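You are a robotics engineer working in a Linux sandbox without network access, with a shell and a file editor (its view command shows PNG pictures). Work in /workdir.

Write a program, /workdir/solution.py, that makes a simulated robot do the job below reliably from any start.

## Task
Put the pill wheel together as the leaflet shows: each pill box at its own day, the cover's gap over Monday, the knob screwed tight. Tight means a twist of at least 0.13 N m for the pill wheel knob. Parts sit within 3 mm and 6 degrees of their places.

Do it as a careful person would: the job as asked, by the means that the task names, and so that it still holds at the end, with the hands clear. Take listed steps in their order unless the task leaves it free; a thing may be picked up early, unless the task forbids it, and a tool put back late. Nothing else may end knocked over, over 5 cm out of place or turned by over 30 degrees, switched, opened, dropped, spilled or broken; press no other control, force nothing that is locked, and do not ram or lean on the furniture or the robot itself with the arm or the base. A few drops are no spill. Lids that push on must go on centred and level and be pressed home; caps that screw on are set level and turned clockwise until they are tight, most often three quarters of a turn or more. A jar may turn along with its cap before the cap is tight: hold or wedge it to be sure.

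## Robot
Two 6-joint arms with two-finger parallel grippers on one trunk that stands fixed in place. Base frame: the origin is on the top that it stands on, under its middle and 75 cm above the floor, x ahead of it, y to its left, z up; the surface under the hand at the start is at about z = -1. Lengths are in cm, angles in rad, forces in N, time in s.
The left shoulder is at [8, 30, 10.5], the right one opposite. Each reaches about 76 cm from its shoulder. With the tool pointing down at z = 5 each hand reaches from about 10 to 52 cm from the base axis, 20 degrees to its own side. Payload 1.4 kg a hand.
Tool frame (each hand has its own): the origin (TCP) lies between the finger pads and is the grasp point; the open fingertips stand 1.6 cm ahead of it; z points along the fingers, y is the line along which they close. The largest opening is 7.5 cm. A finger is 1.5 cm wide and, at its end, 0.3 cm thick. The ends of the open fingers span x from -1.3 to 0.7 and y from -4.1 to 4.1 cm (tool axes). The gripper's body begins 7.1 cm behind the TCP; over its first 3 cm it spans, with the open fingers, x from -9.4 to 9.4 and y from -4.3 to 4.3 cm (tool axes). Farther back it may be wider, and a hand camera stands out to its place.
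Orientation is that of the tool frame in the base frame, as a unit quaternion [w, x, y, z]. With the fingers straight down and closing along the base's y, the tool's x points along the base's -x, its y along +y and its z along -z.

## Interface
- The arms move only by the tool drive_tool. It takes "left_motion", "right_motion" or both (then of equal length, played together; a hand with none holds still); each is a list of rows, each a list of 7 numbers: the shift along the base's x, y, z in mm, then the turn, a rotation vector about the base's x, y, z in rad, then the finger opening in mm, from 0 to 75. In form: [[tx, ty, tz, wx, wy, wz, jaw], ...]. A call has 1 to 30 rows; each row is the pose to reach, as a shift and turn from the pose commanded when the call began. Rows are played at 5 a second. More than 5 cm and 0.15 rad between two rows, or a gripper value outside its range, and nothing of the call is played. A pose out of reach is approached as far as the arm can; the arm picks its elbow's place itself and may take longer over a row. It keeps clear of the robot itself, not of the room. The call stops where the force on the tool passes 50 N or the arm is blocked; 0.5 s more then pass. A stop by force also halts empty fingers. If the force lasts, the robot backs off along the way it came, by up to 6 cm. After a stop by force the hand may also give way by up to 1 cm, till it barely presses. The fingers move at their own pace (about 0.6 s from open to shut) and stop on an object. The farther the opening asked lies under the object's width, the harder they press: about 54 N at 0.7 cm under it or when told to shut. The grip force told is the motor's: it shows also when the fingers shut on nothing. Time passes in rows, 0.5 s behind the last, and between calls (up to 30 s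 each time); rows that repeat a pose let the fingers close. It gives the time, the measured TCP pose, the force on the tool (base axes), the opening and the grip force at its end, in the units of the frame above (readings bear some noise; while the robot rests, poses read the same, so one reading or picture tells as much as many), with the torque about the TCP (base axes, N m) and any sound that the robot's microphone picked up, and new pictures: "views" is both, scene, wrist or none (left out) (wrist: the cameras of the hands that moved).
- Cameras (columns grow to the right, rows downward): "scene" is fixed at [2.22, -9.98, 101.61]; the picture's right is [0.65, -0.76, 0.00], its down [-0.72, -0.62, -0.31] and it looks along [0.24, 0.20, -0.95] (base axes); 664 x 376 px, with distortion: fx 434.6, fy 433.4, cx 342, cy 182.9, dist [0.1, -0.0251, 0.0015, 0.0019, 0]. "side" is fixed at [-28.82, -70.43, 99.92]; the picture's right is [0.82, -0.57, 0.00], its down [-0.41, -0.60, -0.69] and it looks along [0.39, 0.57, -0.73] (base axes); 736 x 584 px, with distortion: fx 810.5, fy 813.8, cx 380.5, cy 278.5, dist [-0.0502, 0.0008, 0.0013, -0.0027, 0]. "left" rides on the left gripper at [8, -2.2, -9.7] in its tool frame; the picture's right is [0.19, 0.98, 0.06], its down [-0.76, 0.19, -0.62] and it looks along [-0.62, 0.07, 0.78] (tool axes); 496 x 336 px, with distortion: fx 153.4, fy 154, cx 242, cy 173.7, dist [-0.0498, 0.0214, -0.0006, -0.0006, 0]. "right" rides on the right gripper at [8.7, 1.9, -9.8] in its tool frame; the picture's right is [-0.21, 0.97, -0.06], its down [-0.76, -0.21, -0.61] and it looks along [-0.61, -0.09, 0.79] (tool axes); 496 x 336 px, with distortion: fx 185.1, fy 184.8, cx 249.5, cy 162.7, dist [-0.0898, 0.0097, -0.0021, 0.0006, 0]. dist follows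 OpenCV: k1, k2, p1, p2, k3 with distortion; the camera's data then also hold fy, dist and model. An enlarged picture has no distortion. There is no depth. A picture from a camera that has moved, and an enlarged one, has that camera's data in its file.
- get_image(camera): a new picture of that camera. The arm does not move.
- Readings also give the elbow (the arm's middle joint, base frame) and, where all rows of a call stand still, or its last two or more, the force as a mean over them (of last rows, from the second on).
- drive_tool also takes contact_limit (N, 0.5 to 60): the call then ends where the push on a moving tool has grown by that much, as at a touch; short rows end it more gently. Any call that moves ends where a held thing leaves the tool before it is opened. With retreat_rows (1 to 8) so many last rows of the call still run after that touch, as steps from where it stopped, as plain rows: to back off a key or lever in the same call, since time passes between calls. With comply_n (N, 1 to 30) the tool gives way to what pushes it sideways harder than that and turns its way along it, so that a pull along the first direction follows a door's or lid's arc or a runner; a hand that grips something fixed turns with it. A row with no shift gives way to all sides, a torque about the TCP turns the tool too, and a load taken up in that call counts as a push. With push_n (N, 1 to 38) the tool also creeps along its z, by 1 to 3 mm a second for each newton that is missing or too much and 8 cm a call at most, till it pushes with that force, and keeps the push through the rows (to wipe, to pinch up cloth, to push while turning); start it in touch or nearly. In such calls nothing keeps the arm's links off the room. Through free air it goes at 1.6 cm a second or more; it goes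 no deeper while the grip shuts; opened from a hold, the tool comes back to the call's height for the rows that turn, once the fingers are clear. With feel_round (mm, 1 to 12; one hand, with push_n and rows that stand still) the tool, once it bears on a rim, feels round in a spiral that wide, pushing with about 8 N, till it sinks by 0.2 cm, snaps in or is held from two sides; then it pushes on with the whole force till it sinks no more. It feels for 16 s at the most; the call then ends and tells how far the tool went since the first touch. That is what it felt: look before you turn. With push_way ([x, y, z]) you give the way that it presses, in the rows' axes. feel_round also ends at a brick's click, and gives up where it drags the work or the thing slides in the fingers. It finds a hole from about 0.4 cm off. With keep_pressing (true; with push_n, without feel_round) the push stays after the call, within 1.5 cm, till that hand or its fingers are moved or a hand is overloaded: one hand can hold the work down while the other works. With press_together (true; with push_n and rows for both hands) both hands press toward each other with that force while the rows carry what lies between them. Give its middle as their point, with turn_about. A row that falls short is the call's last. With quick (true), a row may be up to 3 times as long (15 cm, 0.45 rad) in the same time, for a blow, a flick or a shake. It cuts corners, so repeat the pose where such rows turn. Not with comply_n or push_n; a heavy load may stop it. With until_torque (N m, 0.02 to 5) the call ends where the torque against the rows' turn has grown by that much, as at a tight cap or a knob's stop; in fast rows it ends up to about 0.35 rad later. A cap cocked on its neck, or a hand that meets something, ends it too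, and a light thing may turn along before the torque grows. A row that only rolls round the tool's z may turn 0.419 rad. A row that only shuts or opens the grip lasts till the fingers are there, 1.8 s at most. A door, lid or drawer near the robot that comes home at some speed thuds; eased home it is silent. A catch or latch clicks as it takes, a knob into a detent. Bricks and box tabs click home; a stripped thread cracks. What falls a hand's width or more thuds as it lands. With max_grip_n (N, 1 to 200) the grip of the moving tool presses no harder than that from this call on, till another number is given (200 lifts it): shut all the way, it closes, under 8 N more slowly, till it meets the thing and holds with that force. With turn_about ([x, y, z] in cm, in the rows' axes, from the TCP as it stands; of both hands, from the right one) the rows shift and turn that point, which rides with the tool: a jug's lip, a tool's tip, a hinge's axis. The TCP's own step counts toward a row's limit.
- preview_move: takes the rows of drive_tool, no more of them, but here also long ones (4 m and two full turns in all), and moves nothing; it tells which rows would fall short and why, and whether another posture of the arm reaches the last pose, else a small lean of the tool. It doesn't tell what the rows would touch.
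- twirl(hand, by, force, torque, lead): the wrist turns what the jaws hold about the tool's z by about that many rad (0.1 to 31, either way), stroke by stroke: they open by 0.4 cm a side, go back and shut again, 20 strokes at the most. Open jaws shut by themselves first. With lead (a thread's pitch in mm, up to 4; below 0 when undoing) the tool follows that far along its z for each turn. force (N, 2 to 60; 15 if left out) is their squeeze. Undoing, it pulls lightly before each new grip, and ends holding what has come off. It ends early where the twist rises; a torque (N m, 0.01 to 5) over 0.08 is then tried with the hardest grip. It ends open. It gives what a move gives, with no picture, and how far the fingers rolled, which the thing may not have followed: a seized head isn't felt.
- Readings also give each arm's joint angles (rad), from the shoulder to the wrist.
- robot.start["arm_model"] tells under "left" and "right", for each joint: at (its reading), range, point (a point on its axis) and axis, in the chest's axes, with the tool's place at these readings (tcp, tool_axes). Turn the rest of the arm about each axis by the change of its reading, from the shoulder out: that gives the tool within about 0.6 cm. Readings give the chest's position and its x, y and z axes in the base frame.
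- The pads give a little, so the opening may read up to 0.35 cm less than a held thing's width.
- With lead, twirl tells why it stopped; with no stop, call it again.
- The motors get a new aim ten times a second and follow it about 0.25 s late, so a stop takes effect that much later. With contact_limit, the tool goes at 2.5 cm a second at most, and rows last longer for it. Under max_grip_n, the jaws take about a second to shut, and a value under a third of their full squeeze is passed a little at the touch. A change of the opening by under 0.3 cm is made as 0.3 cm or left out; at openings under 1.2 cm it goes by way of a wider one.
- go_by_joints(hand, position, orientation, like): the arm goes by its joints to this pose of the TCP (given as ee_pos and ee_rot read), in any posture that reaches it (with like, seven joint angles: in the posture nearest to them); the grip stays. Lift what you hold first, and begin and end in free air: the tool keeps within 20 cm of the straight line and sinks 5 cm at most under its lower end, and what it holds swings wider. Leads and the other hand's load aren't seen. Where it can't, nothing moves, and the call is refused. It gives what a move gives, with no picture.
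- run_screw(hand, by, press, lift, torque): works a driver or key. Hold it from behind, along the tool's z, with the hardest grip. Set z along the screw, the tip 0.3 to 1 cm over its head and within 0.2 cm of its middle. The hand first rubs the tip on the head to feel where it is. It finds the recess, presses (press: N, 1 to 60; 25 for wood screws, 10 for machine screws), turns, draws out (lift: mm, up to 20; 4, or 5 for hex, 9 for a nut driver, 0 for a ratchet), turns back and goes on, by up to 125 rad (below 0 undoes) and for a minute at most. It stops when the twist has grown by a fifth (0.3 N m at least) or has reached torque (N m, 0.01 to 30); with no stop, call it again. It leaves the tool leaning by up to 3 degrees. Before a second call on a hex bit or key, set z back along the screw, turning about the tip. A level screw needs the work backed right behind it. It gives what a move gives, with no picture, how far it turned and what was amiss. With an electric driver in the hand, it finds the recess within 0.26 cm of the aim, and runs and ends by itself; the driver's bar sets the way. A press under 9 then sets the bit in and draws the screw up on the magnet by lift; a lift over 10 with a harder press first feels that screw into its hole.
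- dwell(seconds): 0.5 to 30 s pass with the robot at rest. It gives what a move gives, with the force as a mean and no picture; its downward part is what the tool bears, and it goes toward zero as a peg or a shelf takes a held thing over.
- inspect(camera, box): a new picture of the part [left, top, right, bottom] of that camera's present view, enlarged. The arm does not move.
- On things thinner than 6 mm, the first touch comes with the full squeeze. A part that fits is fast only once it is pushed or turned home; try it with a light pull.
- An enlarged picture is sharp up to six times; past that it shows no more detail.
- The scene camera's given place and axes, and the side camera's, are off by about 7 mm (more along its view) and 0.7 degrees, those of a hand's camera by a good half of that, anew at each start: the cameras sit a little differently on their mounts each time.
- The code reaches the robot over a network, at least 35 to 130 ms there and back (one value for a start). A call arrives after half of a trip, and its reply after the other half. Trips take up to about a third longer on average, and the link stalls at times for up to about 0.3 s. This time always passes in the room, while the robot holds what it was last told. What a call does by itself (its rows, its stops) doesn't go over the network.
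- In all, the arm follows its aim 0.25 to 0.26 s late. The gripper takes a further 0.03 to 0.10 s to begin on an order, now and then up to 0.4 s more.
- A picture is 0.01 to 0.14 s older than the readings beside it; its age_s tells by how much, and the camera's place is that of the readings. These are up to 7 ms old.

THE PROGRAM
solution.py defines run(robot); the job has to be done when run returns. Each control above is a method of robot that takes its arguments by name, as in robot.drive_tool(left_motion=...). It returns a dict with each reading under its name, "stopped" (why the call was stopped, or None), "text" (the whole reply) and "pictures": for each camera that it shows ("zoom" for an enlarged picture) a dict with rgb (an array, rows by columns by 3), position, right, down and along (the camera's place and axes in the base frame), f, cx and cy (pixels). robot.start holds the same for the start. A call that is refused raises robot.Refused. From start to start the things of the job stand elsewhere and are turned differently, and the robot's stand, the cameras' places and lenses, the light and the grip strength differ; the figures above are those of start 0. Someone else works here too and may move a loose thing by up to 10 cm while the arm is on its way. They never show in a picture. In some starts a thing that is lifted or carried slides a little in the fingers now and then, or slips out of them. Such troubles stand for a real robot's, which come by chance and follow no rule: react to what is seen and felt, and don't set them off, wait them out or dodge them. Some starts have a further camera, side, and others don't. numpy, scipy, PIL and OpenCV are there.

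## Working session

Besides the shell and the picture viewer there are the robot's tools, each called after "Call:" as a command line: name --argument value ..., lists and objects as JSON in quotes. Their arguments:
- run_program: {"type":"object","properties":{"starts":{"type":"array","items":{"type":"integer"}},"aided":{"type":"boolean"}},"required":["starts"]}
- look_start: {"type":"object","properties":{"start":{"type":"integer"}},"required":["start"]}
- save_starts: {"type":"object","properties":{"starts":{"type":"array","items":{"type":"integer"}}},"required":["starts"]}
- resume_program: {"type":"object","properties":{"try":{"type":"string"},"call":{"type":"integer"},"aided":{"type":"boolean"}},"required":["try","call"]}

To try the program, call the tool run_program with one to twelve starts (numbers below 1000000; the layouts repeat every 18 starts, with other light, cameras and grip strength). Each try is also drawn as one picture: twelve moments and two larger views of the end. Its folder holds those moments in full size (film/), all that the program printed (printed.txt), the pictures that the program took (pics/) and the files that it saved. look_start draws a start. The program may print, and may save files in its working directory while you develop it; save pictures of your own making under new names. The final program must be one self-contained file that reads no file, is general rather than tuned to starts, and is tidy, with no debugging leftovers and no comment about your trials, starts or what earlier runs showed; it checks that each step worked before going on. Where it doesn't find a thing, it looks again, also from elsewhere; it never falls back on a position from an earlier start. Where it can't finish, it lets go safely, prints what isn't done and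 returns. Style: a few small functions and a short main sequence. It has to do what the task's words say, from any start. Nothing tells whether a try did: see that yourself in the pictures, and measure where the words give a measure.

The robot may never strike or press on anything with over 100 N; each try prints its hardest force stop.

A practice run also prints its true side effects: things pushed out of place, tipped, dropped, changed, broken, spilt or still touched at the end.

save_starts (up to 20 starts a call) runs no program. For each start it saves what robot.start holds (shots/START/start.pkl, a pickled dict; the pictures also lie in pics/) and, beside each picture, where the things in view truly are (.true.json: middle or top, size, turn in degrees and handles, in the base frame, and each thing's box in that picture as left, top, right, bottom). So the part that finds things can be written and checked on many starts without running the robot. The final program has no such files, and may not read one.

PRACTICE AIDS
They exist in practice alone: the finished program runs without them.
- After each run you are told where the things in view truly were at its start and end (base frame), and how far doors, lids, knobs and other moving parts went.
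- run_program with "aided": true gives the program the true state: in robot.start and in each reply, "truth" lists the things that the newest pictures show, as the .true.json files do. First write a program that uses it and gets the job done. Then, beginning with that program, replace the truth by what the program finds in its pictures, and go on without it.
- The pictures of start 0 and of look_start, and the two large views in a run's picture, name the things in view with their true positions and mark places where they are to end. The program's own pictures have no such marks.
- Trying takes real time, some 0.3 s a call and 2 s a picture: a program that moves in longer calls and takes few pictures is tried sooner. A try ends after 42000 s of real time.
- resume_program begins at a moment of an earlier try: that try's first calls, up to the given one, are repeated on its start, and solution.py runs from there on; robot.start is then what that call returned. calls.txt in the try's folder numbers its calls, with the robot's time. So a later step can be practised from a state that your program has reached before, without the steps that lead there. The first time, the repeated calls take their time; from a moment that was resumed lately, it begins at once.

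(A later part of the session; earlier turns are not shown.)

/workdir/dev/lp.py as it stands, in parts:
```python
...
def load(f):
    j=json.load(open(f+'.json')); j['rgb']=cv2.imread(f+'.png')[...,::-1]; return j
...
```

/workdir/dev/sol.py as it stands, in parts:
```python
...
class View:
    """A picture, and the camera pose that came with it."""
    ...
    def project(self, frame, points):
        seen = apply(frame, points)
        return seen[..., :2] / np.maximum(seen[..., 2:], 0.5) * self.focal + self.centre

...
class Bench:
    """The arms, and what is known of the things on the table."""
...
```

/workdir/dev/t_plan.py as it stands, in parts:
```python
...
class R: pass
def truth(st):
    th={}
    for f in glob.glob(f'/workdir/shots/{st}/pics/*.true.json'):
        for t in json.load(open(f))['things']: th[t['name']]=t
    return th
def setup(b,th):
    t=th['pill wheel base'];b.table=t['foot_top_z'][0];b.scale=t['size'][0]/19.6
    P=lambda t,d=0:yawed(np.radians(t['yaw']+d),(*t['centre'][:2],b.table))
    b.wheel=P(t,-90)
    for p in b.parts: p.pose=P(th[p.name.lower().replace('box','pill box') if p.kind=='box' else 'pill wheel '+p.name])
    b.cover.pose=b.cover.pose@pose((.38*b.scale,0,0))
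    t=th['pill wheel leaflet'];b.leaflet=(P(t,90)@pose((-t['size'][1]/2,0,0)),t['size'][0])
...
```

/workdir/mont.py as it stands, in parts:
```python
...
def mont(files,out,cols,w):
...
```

```bash
cd /workdir && cat dev/dbg.py dev/truthsurvey.py dev/mkresume.py dev/lp.py dev/t_plan.py; cat dev/e1.py; cat mont.py
```

```text
# ======== dev hooks
import time as _t, pickle as _pk, os as _os, traceback as _tb
_F=open('log.txt','w'); _S=dict(n=0,calls=0,t=0,truth={},t0=_t.time(),bench=None)
_os.makedirs('fit',exist_ok=True)
def LOG(*a): print(f"[{_S['calls']} {_S['t']:.0f}s]",*a,file=_F,flush=True)
def V(x,n=1): return '('+' '.join(f'{v:.{n}f}' for v in np.ravel(x))+')'
def D6(a,b): return V(difference(a,b)*(10,10,10,57.3,57.3,57.3))
class _Rob:
    def __init__(s,r): s._r=r; s.start=r.start; s.Refused=r.Refused; s._see(r.start)
    def _see(s,o):
        _S['t']=o.get('t',_S['t'])
        for t in o.get('truth',[]): _S['truth'][t['name']]=t
    def __getattr__(s,n):
        def f(**k):
            o=getattr(s._r,n)(**k); _S['calls']+=1; s._see(o)
            snd=[l for l in o['text'].split('\n') if not l.startswith(('t:','left','right','chest')) and n not in('inspect','get_image') and l.strip()]
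            if o.get('stopped') or snd: LOG('!!',n,o.get('stopped'),snd)
            return o
        return f
_fit=fit
def fit(view,guess,model,*a,**k):
    fr,sh=_fit(view,guess,model,*a,**k); _S['share']=sh
    im=cv2.resize(view.rgb[...,::-1].clip(0,255).astype(np.uint8),None,fx=1.5,fy=1.5)
    for T,c in((guess,(255,0,255)),(fr,(0,255,0))):
        for _,px,_,_ in visible_edges(view,T,*model(T)):
            for u in px[::2 if T is guess else 1]: cv2.circle(im,tuple(int(round(x)) for x in (u+.5)*1.5-.5),1,c,-1)
    cv2.putText(im,f"{_S['calls']} {sh:.2f}",(5,25),0,.8,(0,0,255),2); cv2.imwrite(f"fit/{_S['calls']:03d}.jpg",im,[1,80])
    return fr,sh
def _wrap(name,after=None,before=None):
    g=globals()[name]
    def f(*a,**k):
        b=before(*a,**k) if before else None
        try: o=g(*a,**k)
        except Setback as e:
            if not getattr(e,'seen',0): LOG('SETBACK',name,e,f"share {_S.get('share',0):.2f}"); e.seen=1
            raise
        if after: after(o,b,*a,**k)
        return o
    globals()[name]=f
def _sp(o,b,bench,arm,part,guess,*a,**k):
    S=bench.wheel@bench.seat(part)
    LOG('  see',part.name[:3],f"{_S['share']:.2f}",'d',D6(part.pose,guess),*(['seat',D6(inv(S)@part.pose,np.eye(4))] if norm(S[:2,3]-part.pose[:2,3])<3 else ['z',V(part.pose[2,3]-bench.table,2)]))
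_wrap('see_part',_sp)
_wrap('see_wheel',lambda o,b,bench,arm,*a,**k:LOG('  wheel',f"{_S['share']:.2f}",'d',D6(bench.wheel,b),*(['load',D6(inv(bench.wheel@bench.seat(arm.load))@arm.tool@arm.hold,np.eye(4))] if arm.load else [])),lambda bench,*a,**k:bench.wheel)
_wrap('find_mount',lambda o,b,arm:LOG('mount',arm.name,f"{_S['share']:.2f}",D6(arm.mount,b)),lambda arm:arm.mount)
_wrap('calibrate',lambda o,b,bench:LOG('calib',[V(a.bias*1000,0) for a in bench.arms],'table',V(bench.table,2),'dia',V(bench.scale*19.6,2),'wheel',V(bench.wheel[:2,3]),V((np.degrees(yaw_of(bench.wheel))+270)%360-180)))
def _state(bench):
    _pk.dump(dict(bench={k:v for k,v in vars(bench).items() if k in('scene','table','scale','wheel','leaflet','bare')},parts=[dict(vars(p)) for p in bench.parts],arms=[{k:v for k,v in vars(a).items() if k not in('robot','load','reply')} for a in bench.arms],loads=[a.load and a.load.name for a in bench.arms],calls=_S['calls'],
        pics={c:{**p,'rgb':p['rgb'].shape} for c,p in bench.robot.start['pictures'].items()},start={k:v for k,v in bench.robot.start.items() if k not in('pictures','truth')}),open(f"fit/state{_S['calls']:03d}.pkl",'wb'))
_wrap('plan',lambda o,b,bench,part,*a,**k:LOG('PLAN',part.name,o[0].name,'from',V(part.pose[:3,3]),'lean',V(180-np.degrees(tilt_of(o[1].pose)),0),'w',V(o[1].width),'to',V(o[2][:3,3]),o[3]),lambda bench,*a,**k:_state(bench))
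_wrap('pick',lambda o,b,bench,arm,part,g:LOG('  picked gap',arm.gap,'grip',arm.reply[arm.name+'_grasp_force'],'hold',D6(arm.hold,inv(g.pose))))
_run=run
def run(robot):
    try: _run(_Rob(robot))
    except BaseException: LOG(_tb.format_exc()); print(_tb.format_exc()[-300:])
    LOG('END real',round(_t.time()-_S['t0']))
_J=open('joints.txt','w'); _drive=Arm.drive
def _dr(s,aims,**k):
    r=s.reading
    try: return _drive(s,aims,**k)
    finally: print(_S['calls'],s.name[0],len(aims),'moved',V((s.reading-r)*1000),'lead',V((s.aim-s.reading)*1000),'F',V(s.reply[s.name+'_wrist_force']),V(s.reply[s.name+'_torque'],2),file=_J,flush=True)
Arm.drive=_dr
_wrap('insert',lambda o,b,bench,arm,*a:(LOG('INSERTED',arm.load.name,_S['calls']-b),_state(bench)),lambda *a:_S['calls'])
def survey(b):
    th=_S['truth']
    first=b.wheel is None
    t=th['pill wheel base']
    P=lambda t,d=0:yawed(np.radians(t['yaw']+d),(*t['centre'][:2],b.table))
    if first: b.table=t['foot_top_z'][0];b.scale=t['size'][0]/19.6;b.wheel=P(t,-90)
    for p in b.parts: p.pose=P(th[p.name.lower().replace('box','pill box') if p.kind=='box' else 'pill wheel '+p.name])
    b.cover.pose=b.cover.pose@pose((.38*b.scale,0,0))
    t=th['pill wheel leaflet'];b.leaflet=(P(t,90)@pose((-t['size'][1]/2,0,0)),t['size'][0])
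    if first:
        for a in b.arms: park(b,a)
        for box in([0,0,664,376],[0,0,346,196],[318,0,664,196],[0,180,346,376],[318,180,664,376]): b.robot.inspect(camera='scene',box=box)
        enlarge(b.robot,'scene',apply(inv(b.scene)@b.wheel,PLATE*1.3))
import sys,base64,zlib
b=base64.b64encode(zlib.compress(open(sys.argv[1],'rb').read())).decode()
open('/workdir/dev/resume.py','w').write(f'''
import base64 as _b64, zlib as _zl
_ST=_pk.loads(_zl.decompress(_b64.b64decode("{b}")))
def _restore(robot):
    robot.start={{**_ST['start'],'pictures':{{c:{{**p,'rgb':np.zeros(p['rgb'],np.uint8)}} for c,p in _ST['pics'].items()}}}}
    b=Bench(robot); vars(b).update(_ST['bench']); _S['calls']=_ST['calls']
    for p,d in zip(b.parts,_ST['parts']): vars(p).update(d)
    for a,d,l in zip(b.arms,_ST['arms'],_ST['loads']):
        vars(a).update(d); a.load=next((p for p in b.parts if p.name==l),None)
    return b
_run=lambda robot: _go(_restore(robot))
''')
from sol import *
import json,pickle
def load(f):
    j=json.load(open(f+'.json')); j['rgb']=cv2.imread(f+'.png')[...,::-1]; return j
def draw(view,frames,model,k=1.5):
    im=cv2.resize(view.rgb[...,::-1].clip(0,255).astype(np.uint8),None,fx=k,fy=k)
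    for T in frames:
        for _,px,_,_ in visible_edges(view,T,*model(T)):
            for u in px: cv2.circle(im,tuple(int(round(x)) for x in (u+.5)*k-.5),1,(0,255,255),-1)
    return im
from sol import *
import pickle,json,glob,time,sys
class R: pass
def truth(st):
    th={}
    for f in glob.glob(f'/workdir/shots/{st}/pics/*.true.json'):
        for t in json.load(open(f))['things']: th[t['name']]=t
    return th
def setup(b,th):
    t=th['pill wheel base'];b.table=t['foot_top_z'][0];b.scale=t['size'][0]/19.6
    P=lambda t,d=0:yawed(np.radians(t['yaw']+d),(*t['centre'][:2],b.table))
    b.wheel=P(t,-90)
    for p in b.parts: p.pose=P(th[p.name.lower().replace('box','pill box') if p.kind=='box' else 'pill wheel '+p.name])
    b.cover.pose=b.cover.pose@pose((.38*b.scale,0,0))
    t=th['pill wheel leaflet'];b.leaflet=(P(t,90)@pose((-t['size'][1]/2,0,0)),t['size'][0])
if __name__=='__main__':
  for st in map(int,sys.argv[1:]) if sys.argv[1:] else range(18):
    if st==3: continue
    r=R();r.start=pickle.load(open(f'../shots/{st}/start.pkl','rb'));b=Bench(r);setup(b,truth(st));o=f'{st}: ';t0=time.time()
    for p in b.parts:
        o+=' '+p.name[:2]+':'
        for i in range(4):
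            try: arm,g,goal,fin=plan(b,p)
            except Setback: o+='FAIL';break
            rel=Relief(b,p)
            c=prices(arm,rel,p.pose[None],[g],1.4)[0,0];c2=prices(arm,rel,goal[None],[g],.5)[0,0]
            o+=f"{arm.name[0]}{np.degrees(np.pi-tilt_of(g.pose)):.0f}{'' if g.final else 'c'}"+(f'[{c:.0f},{c2:.0f}]' if c>3 or c2>8 else '')+('' if fin else '>')
            p.pose=goal
            if fin:break
        p.seated=True
    print(o,f'{time.time()-t0:.0f}s')
def run(robot):
    b=Bench(robot)
    for a in b.arms: park(b,a)
    for box in([0,0,664,376],[0,0,340,192],[324,0,664,192],[0,184,340,376],[324,184,664,376]): robot.inspect(camera='scene',box=box)
import cv2,numpy as np,sys
def mont(files,out,cols,w):
    ims=[cv2.imread(f) if isinstance(f,str) else f for f in files]
    ims=[cv2.resize(i,(w,int(i.shape[0]*w/i.shape[1])),interpolation=cv2.INTER_AREA if i.shape[1]>w else cv2.INTER_CUBIC) for i in ims]
    h=max(i.shape[0] for i in ims)
    rows=(len(ims)+cols-1)//cols
    M=np.zeros((rows*h,cols*w,3),np.uint8)
    for k,i in enumerate(ims):
        M[(k//cols)*h:(k//cols)*h+i.shape[0],(k%cols)*w:(k%cols+1)*w]=i
    cv2.imwrite(out,M)
if __name__=='__main__':
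    mont(sys.argv[4:],sys.argv[1],int(sys.argv[2]),int(sys.argv[3]))
```

```bash
cd /workdir && ls runs runs/022_start6 runs/022_start6/pics; ls shots/6 shots/6/pics; python3 -c "
import json
d=json.load(open('shots/6/pics/000_scene.true.json'))
print(json.dumps(d)[:3500])"
```

```text
runs:
002_start0
003_start0
004_start10
004_start12
004_start7
005_start0
006_start21
006_start3
006_start39
008_start9
009_start9
010_start9
011_start9
012_start9
013_start9
014_start9
015_start9
016_start9
017_start9
018_start9
019_start9
020_start9
021_start9
022_start12
022_start17
022_start19
022_start20
022_start22
022_start23
022_start26
022_start29
022_start31
022_start33
022_start34
022_start6

runs/022_start6:
calls.txt
film
film.png
pics
printed.txt
solution.py

runs/022_start6/pics:
000_left.json
000_left.png
000_right.json
000_right.png
000_scene.json
000_scene.png
000_side.json
000_side.png
005_zoom.json
005_zoom.png
006_zoom.json
006_zoom.png
007_zoom.json
007_zoom.png
008_zoom.json
008_zoom.png
009_zoom.json
009_zoom.png
shots/6:
pics
start.pkl

shots/6/pics:
000_left.json
000_left.png
000_left.true.json
000_right.json
000_right.png
000_right.true.json
000_scene.json
000_scene.png
000_scene.true.json
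000_side.json
000_side.png
000_side.true.json
{"time_s": 0.0, "things": [{"name": "pill wheel base", "centre": [34.4, 25.5, 3.8], "size": [18.0, 18.0, 7.7], "yaw": 9.0, "tilt": 0, "foot_top_z": [-0.1, 7.6], "box": [302, 145, 354, 204]}, {"name": "monday pill box", "centre": [44.8, 42.8, 1.5], "size": [4.0, 5.5, 3.2], "yaw": 32.0, "tilt": 0, "foot_top_z": [-0.1, 3.1], "box": [272, 117, 290, 134]}, {"name": "tuesday pill box", "centre": [25.8, 52.0, 1.5], "size": [4.0, 5.5, 3.2], "yaw": -171.0, "tilt": 0, "foot_top_z": [-0.1, 3.1], "box": [219, 164, 239, 180]}, {"name": "wednesday pill box", "centre": [34.6, -8.7, 1.5], "size": [4.0, 5.5, 3.2], "yaw": 91.0, "tilt": 0, "foot_top_z": [-0.1, 3.1], "box": [426, 198, 443, 218]}, {"name": "thursday pill box", "centre": [36.0, 68.7, 1.5], "size": [4.0, 5.5, 3.2], "yaw": -69.0, "tilt": 0, "foot_top_z": [-0.1, 3.1], "box": [184, 114, 200, 134]}, {"name": "friday pill box", "centre": [48.0, 16.1, 1.5], "size": [4.0, 5.5, 3.2], "yaw": 130.0, "tilt": 0, "foot_top_z": [-0.1, 3.1], "box": [360, 135, 376, 154]}, {"name": "saturday pill box", "centre": [34.5, 2.1, 1.5], "size": [4.0, 5.5, 3.2], "yaw": -20.0, "tilt": 0, "foot_top_z": [-0.1, 3.1], "box": [391, 188, 410, 207]}, {"name": "sunday pill box", "centre": [25.8, 41.4, 1.5], "size": [4.0, 5.5, 3.2], "yaw": -154.0, "tilt": 0, "foot_top_z": [-0.1, 3.1], "box": [254, 175, 262, 190]}, {"name": "pill wheel cover", "centre": [16.0, 0.4, 0.7], "size": [13.3, 14.0, 1.6], "yaw": -2.0, "tilt": 0, "foot_top_z": [-0.1, 1.5], "box": [361, 235, 411, 284]}, {"name": "pill wheel knob", "centre": [52.6, 54.1, 0.9], "size": [3.1, 3.1, 2.1], "yaw": -94.0, "tilt": 0, "foot_top_z": [-0.1, 2.0], "box": [252, 87, 262, 99]}, {"name": "medicine box", "centre": [67.6, -24.1, 1.1], "size": [9.6, 5.1, 2.4], "yaw":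 -127.0, "tilt": 0, "foot_top_z": [-0.1, 2.3], "box": [495, 109, 530, 145]}, {"name": "pill wheel leaflet", "centre": [66.7, 13.3, 13.5], "size": [43.0, 19.7, 27.2], "yaw": -91.0, "tilt": 0, "foot_top_z": [-0.1, 27.1], "box": [327, 5, 493, 144]}, {"name": "medicine box", "centre": [67.2, -37.7, 1.2], "size": [10.2, 4.8, 2.6], "yaw": -109.0, "tilt": 0, "foot_top_z": [-0.1, 2.5], "box": [537, 124, 578, 149]}]}
```

```bash
cd /workdir && python3 mont.py v/a.jpg 3 660 $(for s in 6 12 17 19 20 22 23 26 29 31 33 34; do echo runs/022_start$s/pics/005_zoom.png; done); python3 -c "
import cv2,json
for n in (5,6): print(cv2.imread(f'runs/022_start6/pics/00{n}_zoom.png').shape, json.load(open(f'runs/022_start6/pics/00{n}_zoom.json')))"; for s in 6 12 17 19 20 22 23 26 29 31 33 34; do echo $s $(ls runs/022_start$s/pics | grep png | tr '\n' ' '); done
```

```text
(377, 664, 3) {'position': [-7.72, 10.29, 145.92], 'right': [0.3333, -0.9428, 0.0], 'down': [-0.9076, -0.3209, -0.2706], 'along': [0.2551, 0.0902, -0.9627], 'f': 509.3, 'cx': 330.5, 'cy': 184.9, 'age_s': 0.072}
(377, 664, 3) {'position': [-7.72, 10.29, 145.92], 'right': [0.3333, -0.9428, 0.0], 'down': [-0.9076, -0.3209, -0.2706], 'along': [0.2551, 0.0902, -0.9627], 'f': 997.3, 'cx': 641.4, 'cy': 362.2, 'age_s': 0.056}
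6 000_left.png 000_right.png 000_scene.png 000_side.png 005_zoom.png 006_zoom.png 007_zoom.png 008_zoom.png 009_zoom.png
12 000_left.png 000_right.png 000_scene.png 000_side.png 005_zoom.png 006_zoom.png 007_zoom.png 008_zoom.png 009_zoom.png
17 000_left.png 000_right.png 000_scene.png 000_side.png 005_zoom.png 006_zoom.png 007_zoom.png 008_zoom.png 009_zoom.png
19 000_left.png 000_right.png 000_scene.png 000_side.png 005_zoom.png 006_zoom.png 007_zoom.png 008_zoom.png 009_zoom.png
20 000_left.png 000_right.png 000_scene.png 000_side.png 005_zoom.png 006_zoom.png 007_zoom.png 008_zoom.png 009_zoom.png
22 000_left.png 000_right.png 000_scene.png 000_side.png 005_zoom.png 006_zoom.png 007_zoom.png 008_zoom.png 009_zoom.png
23 000_left.png 000_right.png 000_scene.png 000_side.png 005_zoom.png 006_zoom.png 007_zoom.png 008_zoom.png 009_zoom.png
26 000_left.png 000_right.png 000_scene.png 000_side.png 005_zoom.png 006_zoom.png 007_zoom.png 008_zoom.png 009_zoom.png
29 000_left.png 000_right.png 000_scene.png 000_side.png 005_zoom.png 006_zoom.png 007_zoom.png 008_zoom.png 009_zoom.png
31 000_left.png 000_right.png 000_scene.png 000_side.png 005_zoom.png 006_zoom.png 007_zoom.png 008_zoom.png 009_zoom.png
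33 000_left.png 000_right.png 000_scene.png 000_side.png 005_zoom.png 006_zoom.png 007_zoom.png 008_zoom.png 009_zoom.png
34 000_left.png 000_right.png 000_scene.png 000_side.png 005_zoom.png 006_zoom.png 007_zoom.png 008_zoom.png 009_zoom.png
```

View /workdir/v/a.jpg

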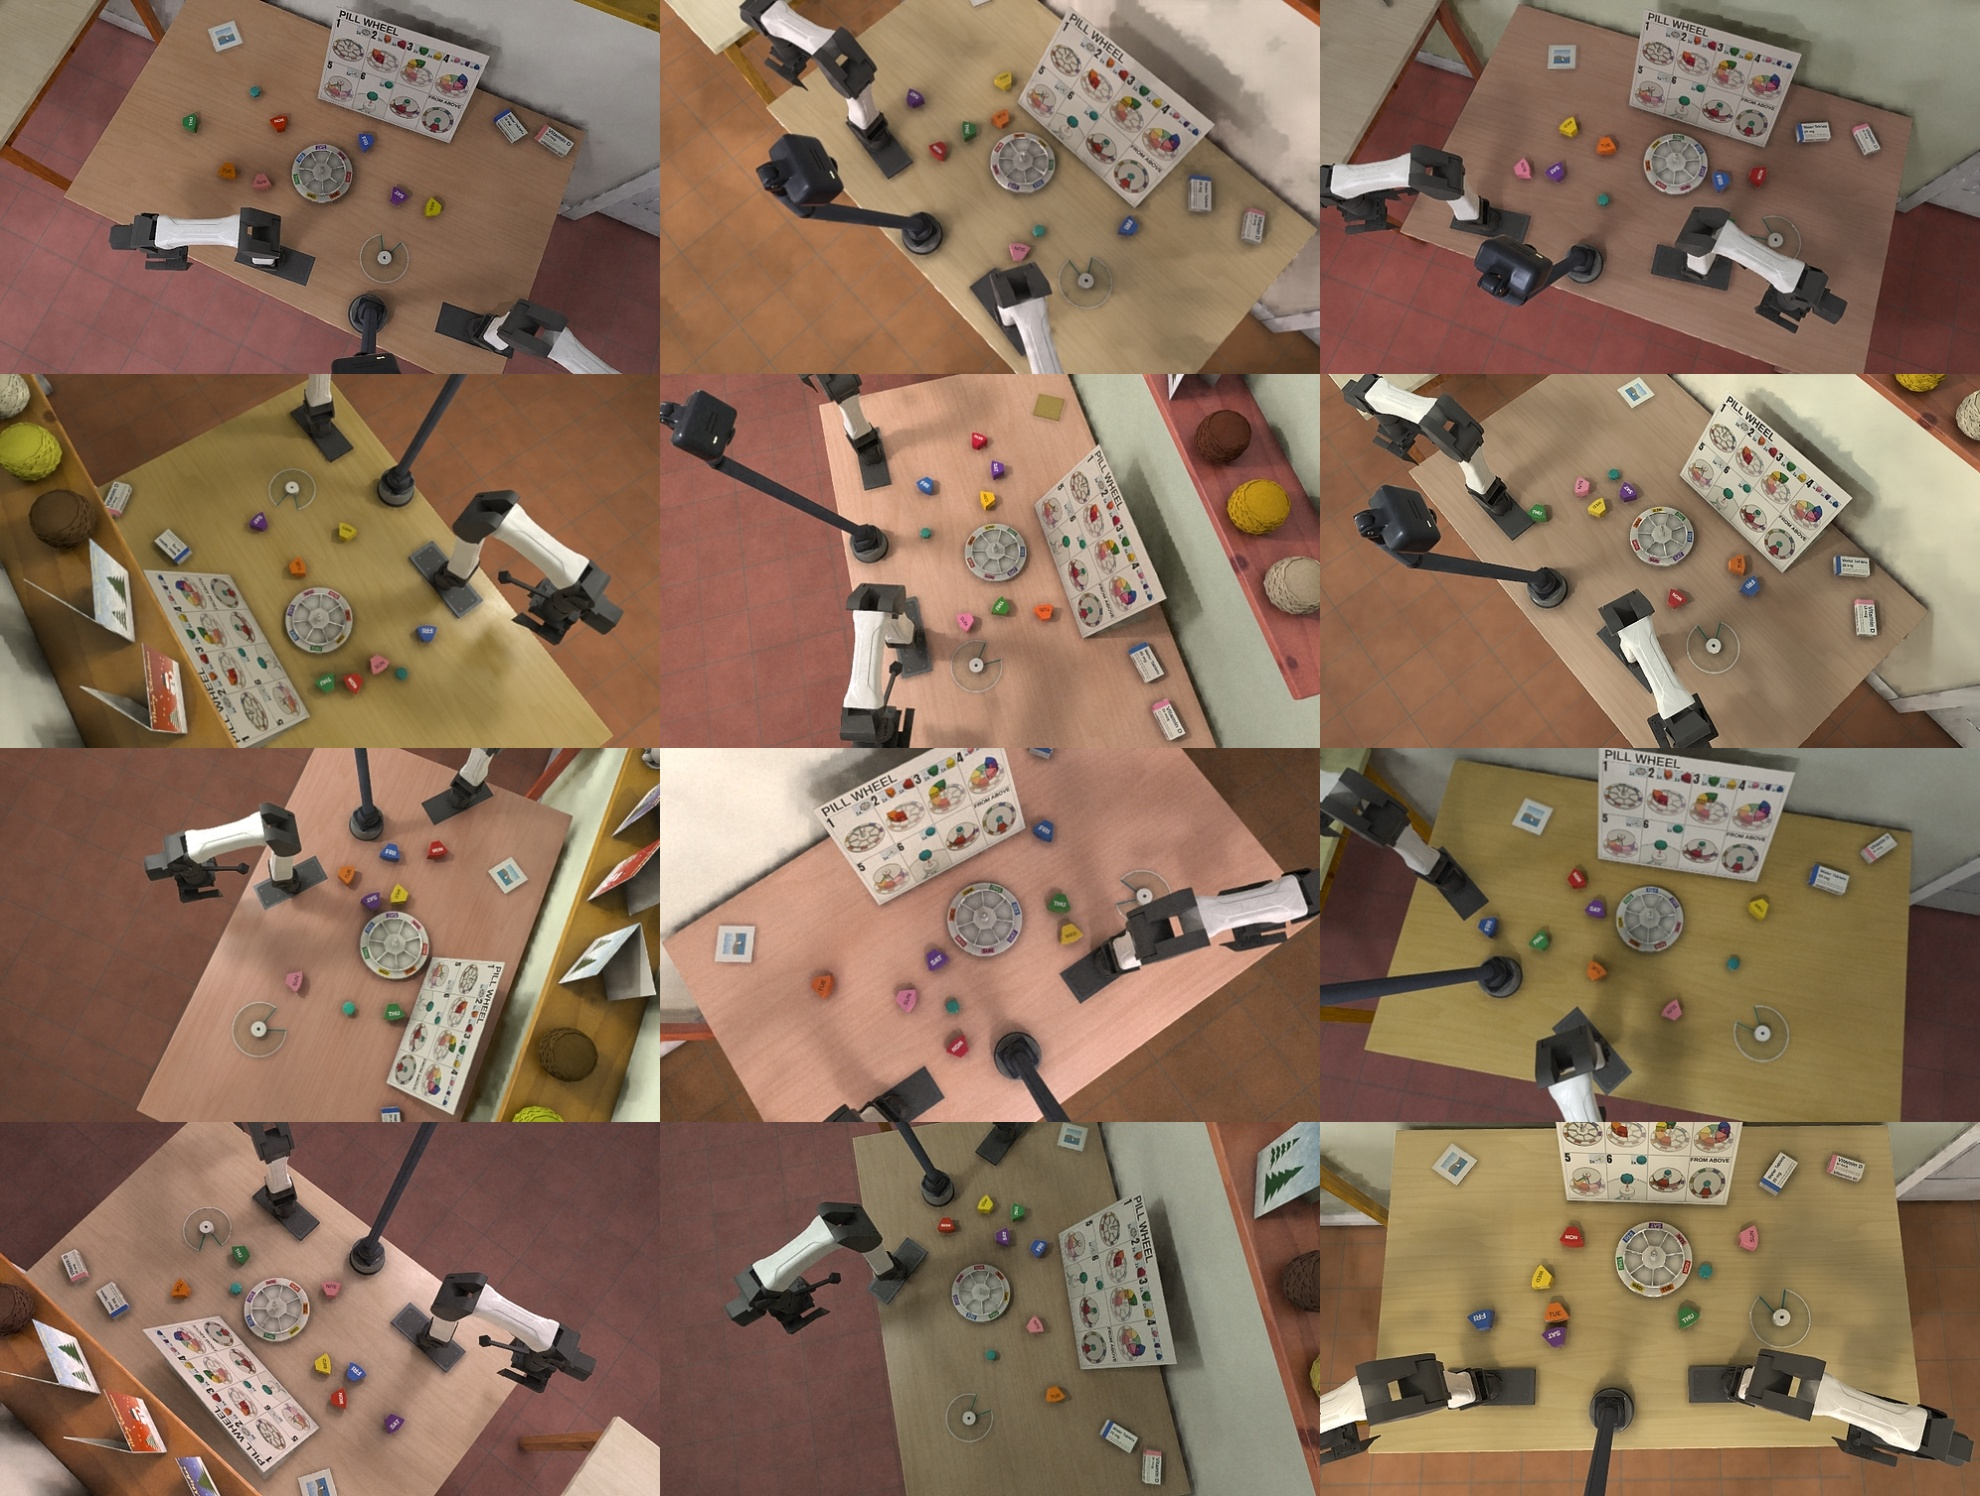

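```bash
cd /workdir/dev && cat > a1.py <<'E'
from t_plan import *
from lp import load
import sys; sys.path.append('..')
from mont import mont
for st in range(18):
    if st==3: continue
    o=[]
    for s in (st,st+18):
        t=truth(s)['pill wheel leaflet']; o.append((t['centre'][:2],t['yaw'],t['size']))
    ds=[t['centre'][:2] for t in json.load(open(f'../shots/{st}/pics/000_scene.true.json'))['things'] if 'pill' not in t['name']]
    print(st,*o,ds)
ims=[]
for st in (6,12,20,23,26,31):
    r=R();r.start=pickle.load(open(f'../shots/{st}/start.pkl','rb'));b=Bench(r);th=truth(st);setup(b,th)
    v=View(load(f'../runs/022_start{st}/pics/005_zoom'));im=v.rgb[...,::-1].astype(np.uint8).copy()
    w,d,h=th['pill wheel leaflet']['size']
    for sl,c in((.5,(0,0,255)),(.36,(255,0,0))):
        P=np.array([(0,-w/2,0),(0,w/2,0),(sl*h,w/2,h),(sl*h,-w/2,h)])
        cv2.polylines(im,[np.rint(v.project(inv(b.scene)@b.leaflet[0],P)).astype(np.int32)],True,c)
    ims.append(im)
mont(ims,'../v/a.jpg',3,660)
print(r.start['arm_model']['left']['range'])
E
python3 a1.py
```

```text
0 ([59.9, 5.7], -100.0, [44.2, 20.3, 27.9]) ([59.9, 5.7], -100.0, [44.2, 20.3, 27.9]) [[66.5, -31.3], [66.0, 55.0], [71.1, -49.6]]
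1 ([65.8, 15.5], -94.0, [44.1, 20.2, 27.9]) ([65.8, 15.5], -94.0, [44.1, 20.2, 27.9]) [[62.5, -21.7], [68.6, -44.3], [62.9, 62.9]]
2 ([62.0, -21.1], -88.0, [43.2, 19.8, 27.3]) ([62.0, -21.1], -88.0, [43.2, 19.8, 27.3]) [[66.6, 33.9], [67.2, -53.7]]
4 ([62.0, -20.6], -91.0, [42.8, 19.6, 27.1]) ([62.0, -20.6], -91.0, [42.8, 19.6, 27.1]) [[63.7, 32.9], [67.4, -54.1], [58.6, -66.3]]
5 ([65.9, -11.8], -50.0, [38.9, 17.9, 24.6]) ([65.9, -11.8], -50.0, [38.9, 17.9, 24.6]) [[35.1, 30.6], [82.1, -36.6]]
6 ([66.7, 13.3], -91.0, [43.0, 19.7, 27.2]) ([66.7, 13.3], -91.0, [43.0, 19.7, 27.2]) [[67.6, -24.1], [67.2, -37.7]]
7 ([56.7, 14.3], -73.0, [39.0, 17.9, 24.7]) ([56.7, 14.3], -73.0, [39.0, 17.9, 24.7]) [[65.0, -37.9], [65.2, -51.3]]
8 ([55.8, -13.5], -95.0, [40.9, 18.7, 25.8]) ([55.8, -13.5], -95.0, [40.9, 18.7, 25.8]) [[59.6, 41.3], [62.0, -51.3], [60.1, -67.5]]
9 ([60.3, -8.6], -97.0, [41.9, 19.2, 26.5]) ([60.3, -8.6], -97.0, [41.9, 19.2, 26.5]) [[62.5, 27.3], [61.7, -55.9]]
10 ([59.8, -6.2], -88.0, [42.4, 19.4, 26.8]) ([59.8, -6.2], -88.0, [42.4, 19.4, 26.8]) [[58.2, -45.8], [62.2, 42.3], [63.2, -62.0]]
11 ([62.5, -1.8], -50.0, [44.4, 20.4, 28.1]) ([62.5, -1.8], -50.0, [44.4, 20.4, 28.1]) [[34.7, 31.0]]
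12 ([58.3, -5.4], -83.0, [45.4, 20.8, 28.7]) ([58.3, -5.4], -83.0, [45.4, 20.8, 28.7]) [[67.4, -37.1], [61.1, 54.1], [72.1, -52.4]]
13 ([55.7, 2.4], -93.0, [44.4, 20.4, 28.1]) ([55.7, 2.4], -93.0, [44.4, 20.4, 28.1]) [[58.8, 36.3], [63.0, -45.2], [64.3, -62.1]]
14 ([64.2, -8.6], -93.0, [42.9, 19.7, 27.1]) ([64.2, -8.6], -93.0, [42.9, 19.7, 27.1]) [[70.0, 40.7], [62.2, -52.8]]
15 ([64.2, 2.5], -46.0, [44.8, 20.5, 28.3]) ([64.2, 2.5], -46.0, [44.8, 20.5, 28.3]) [[25.4, 43.3]]
16 ([63.1, -9.6], -92.0, [42.1, 19.3, 26.6]) ([63.1, -9.6], -92.0, [42.1, 19.3, 26.6]) [[60.9, -44.3], [65.0, 42.1], [62.4, -62.3]]
17 ([59.4, -23.6], -97.0, [44.1, 20.2, 27.9]) ([59.4, -23.6], -97.0, [44.1, 20.2, 27.9]) [[64.4, 25.0], [54.8, -58.0]]
[[-2.58309, 3.01942], [-1.53589, 2.05949], [0.0, 0.0], [0.03491, 3.05433], [-1.53589, 1.53589], [0.03491, 3.10669], [-2.05949, 2.05949]]
```

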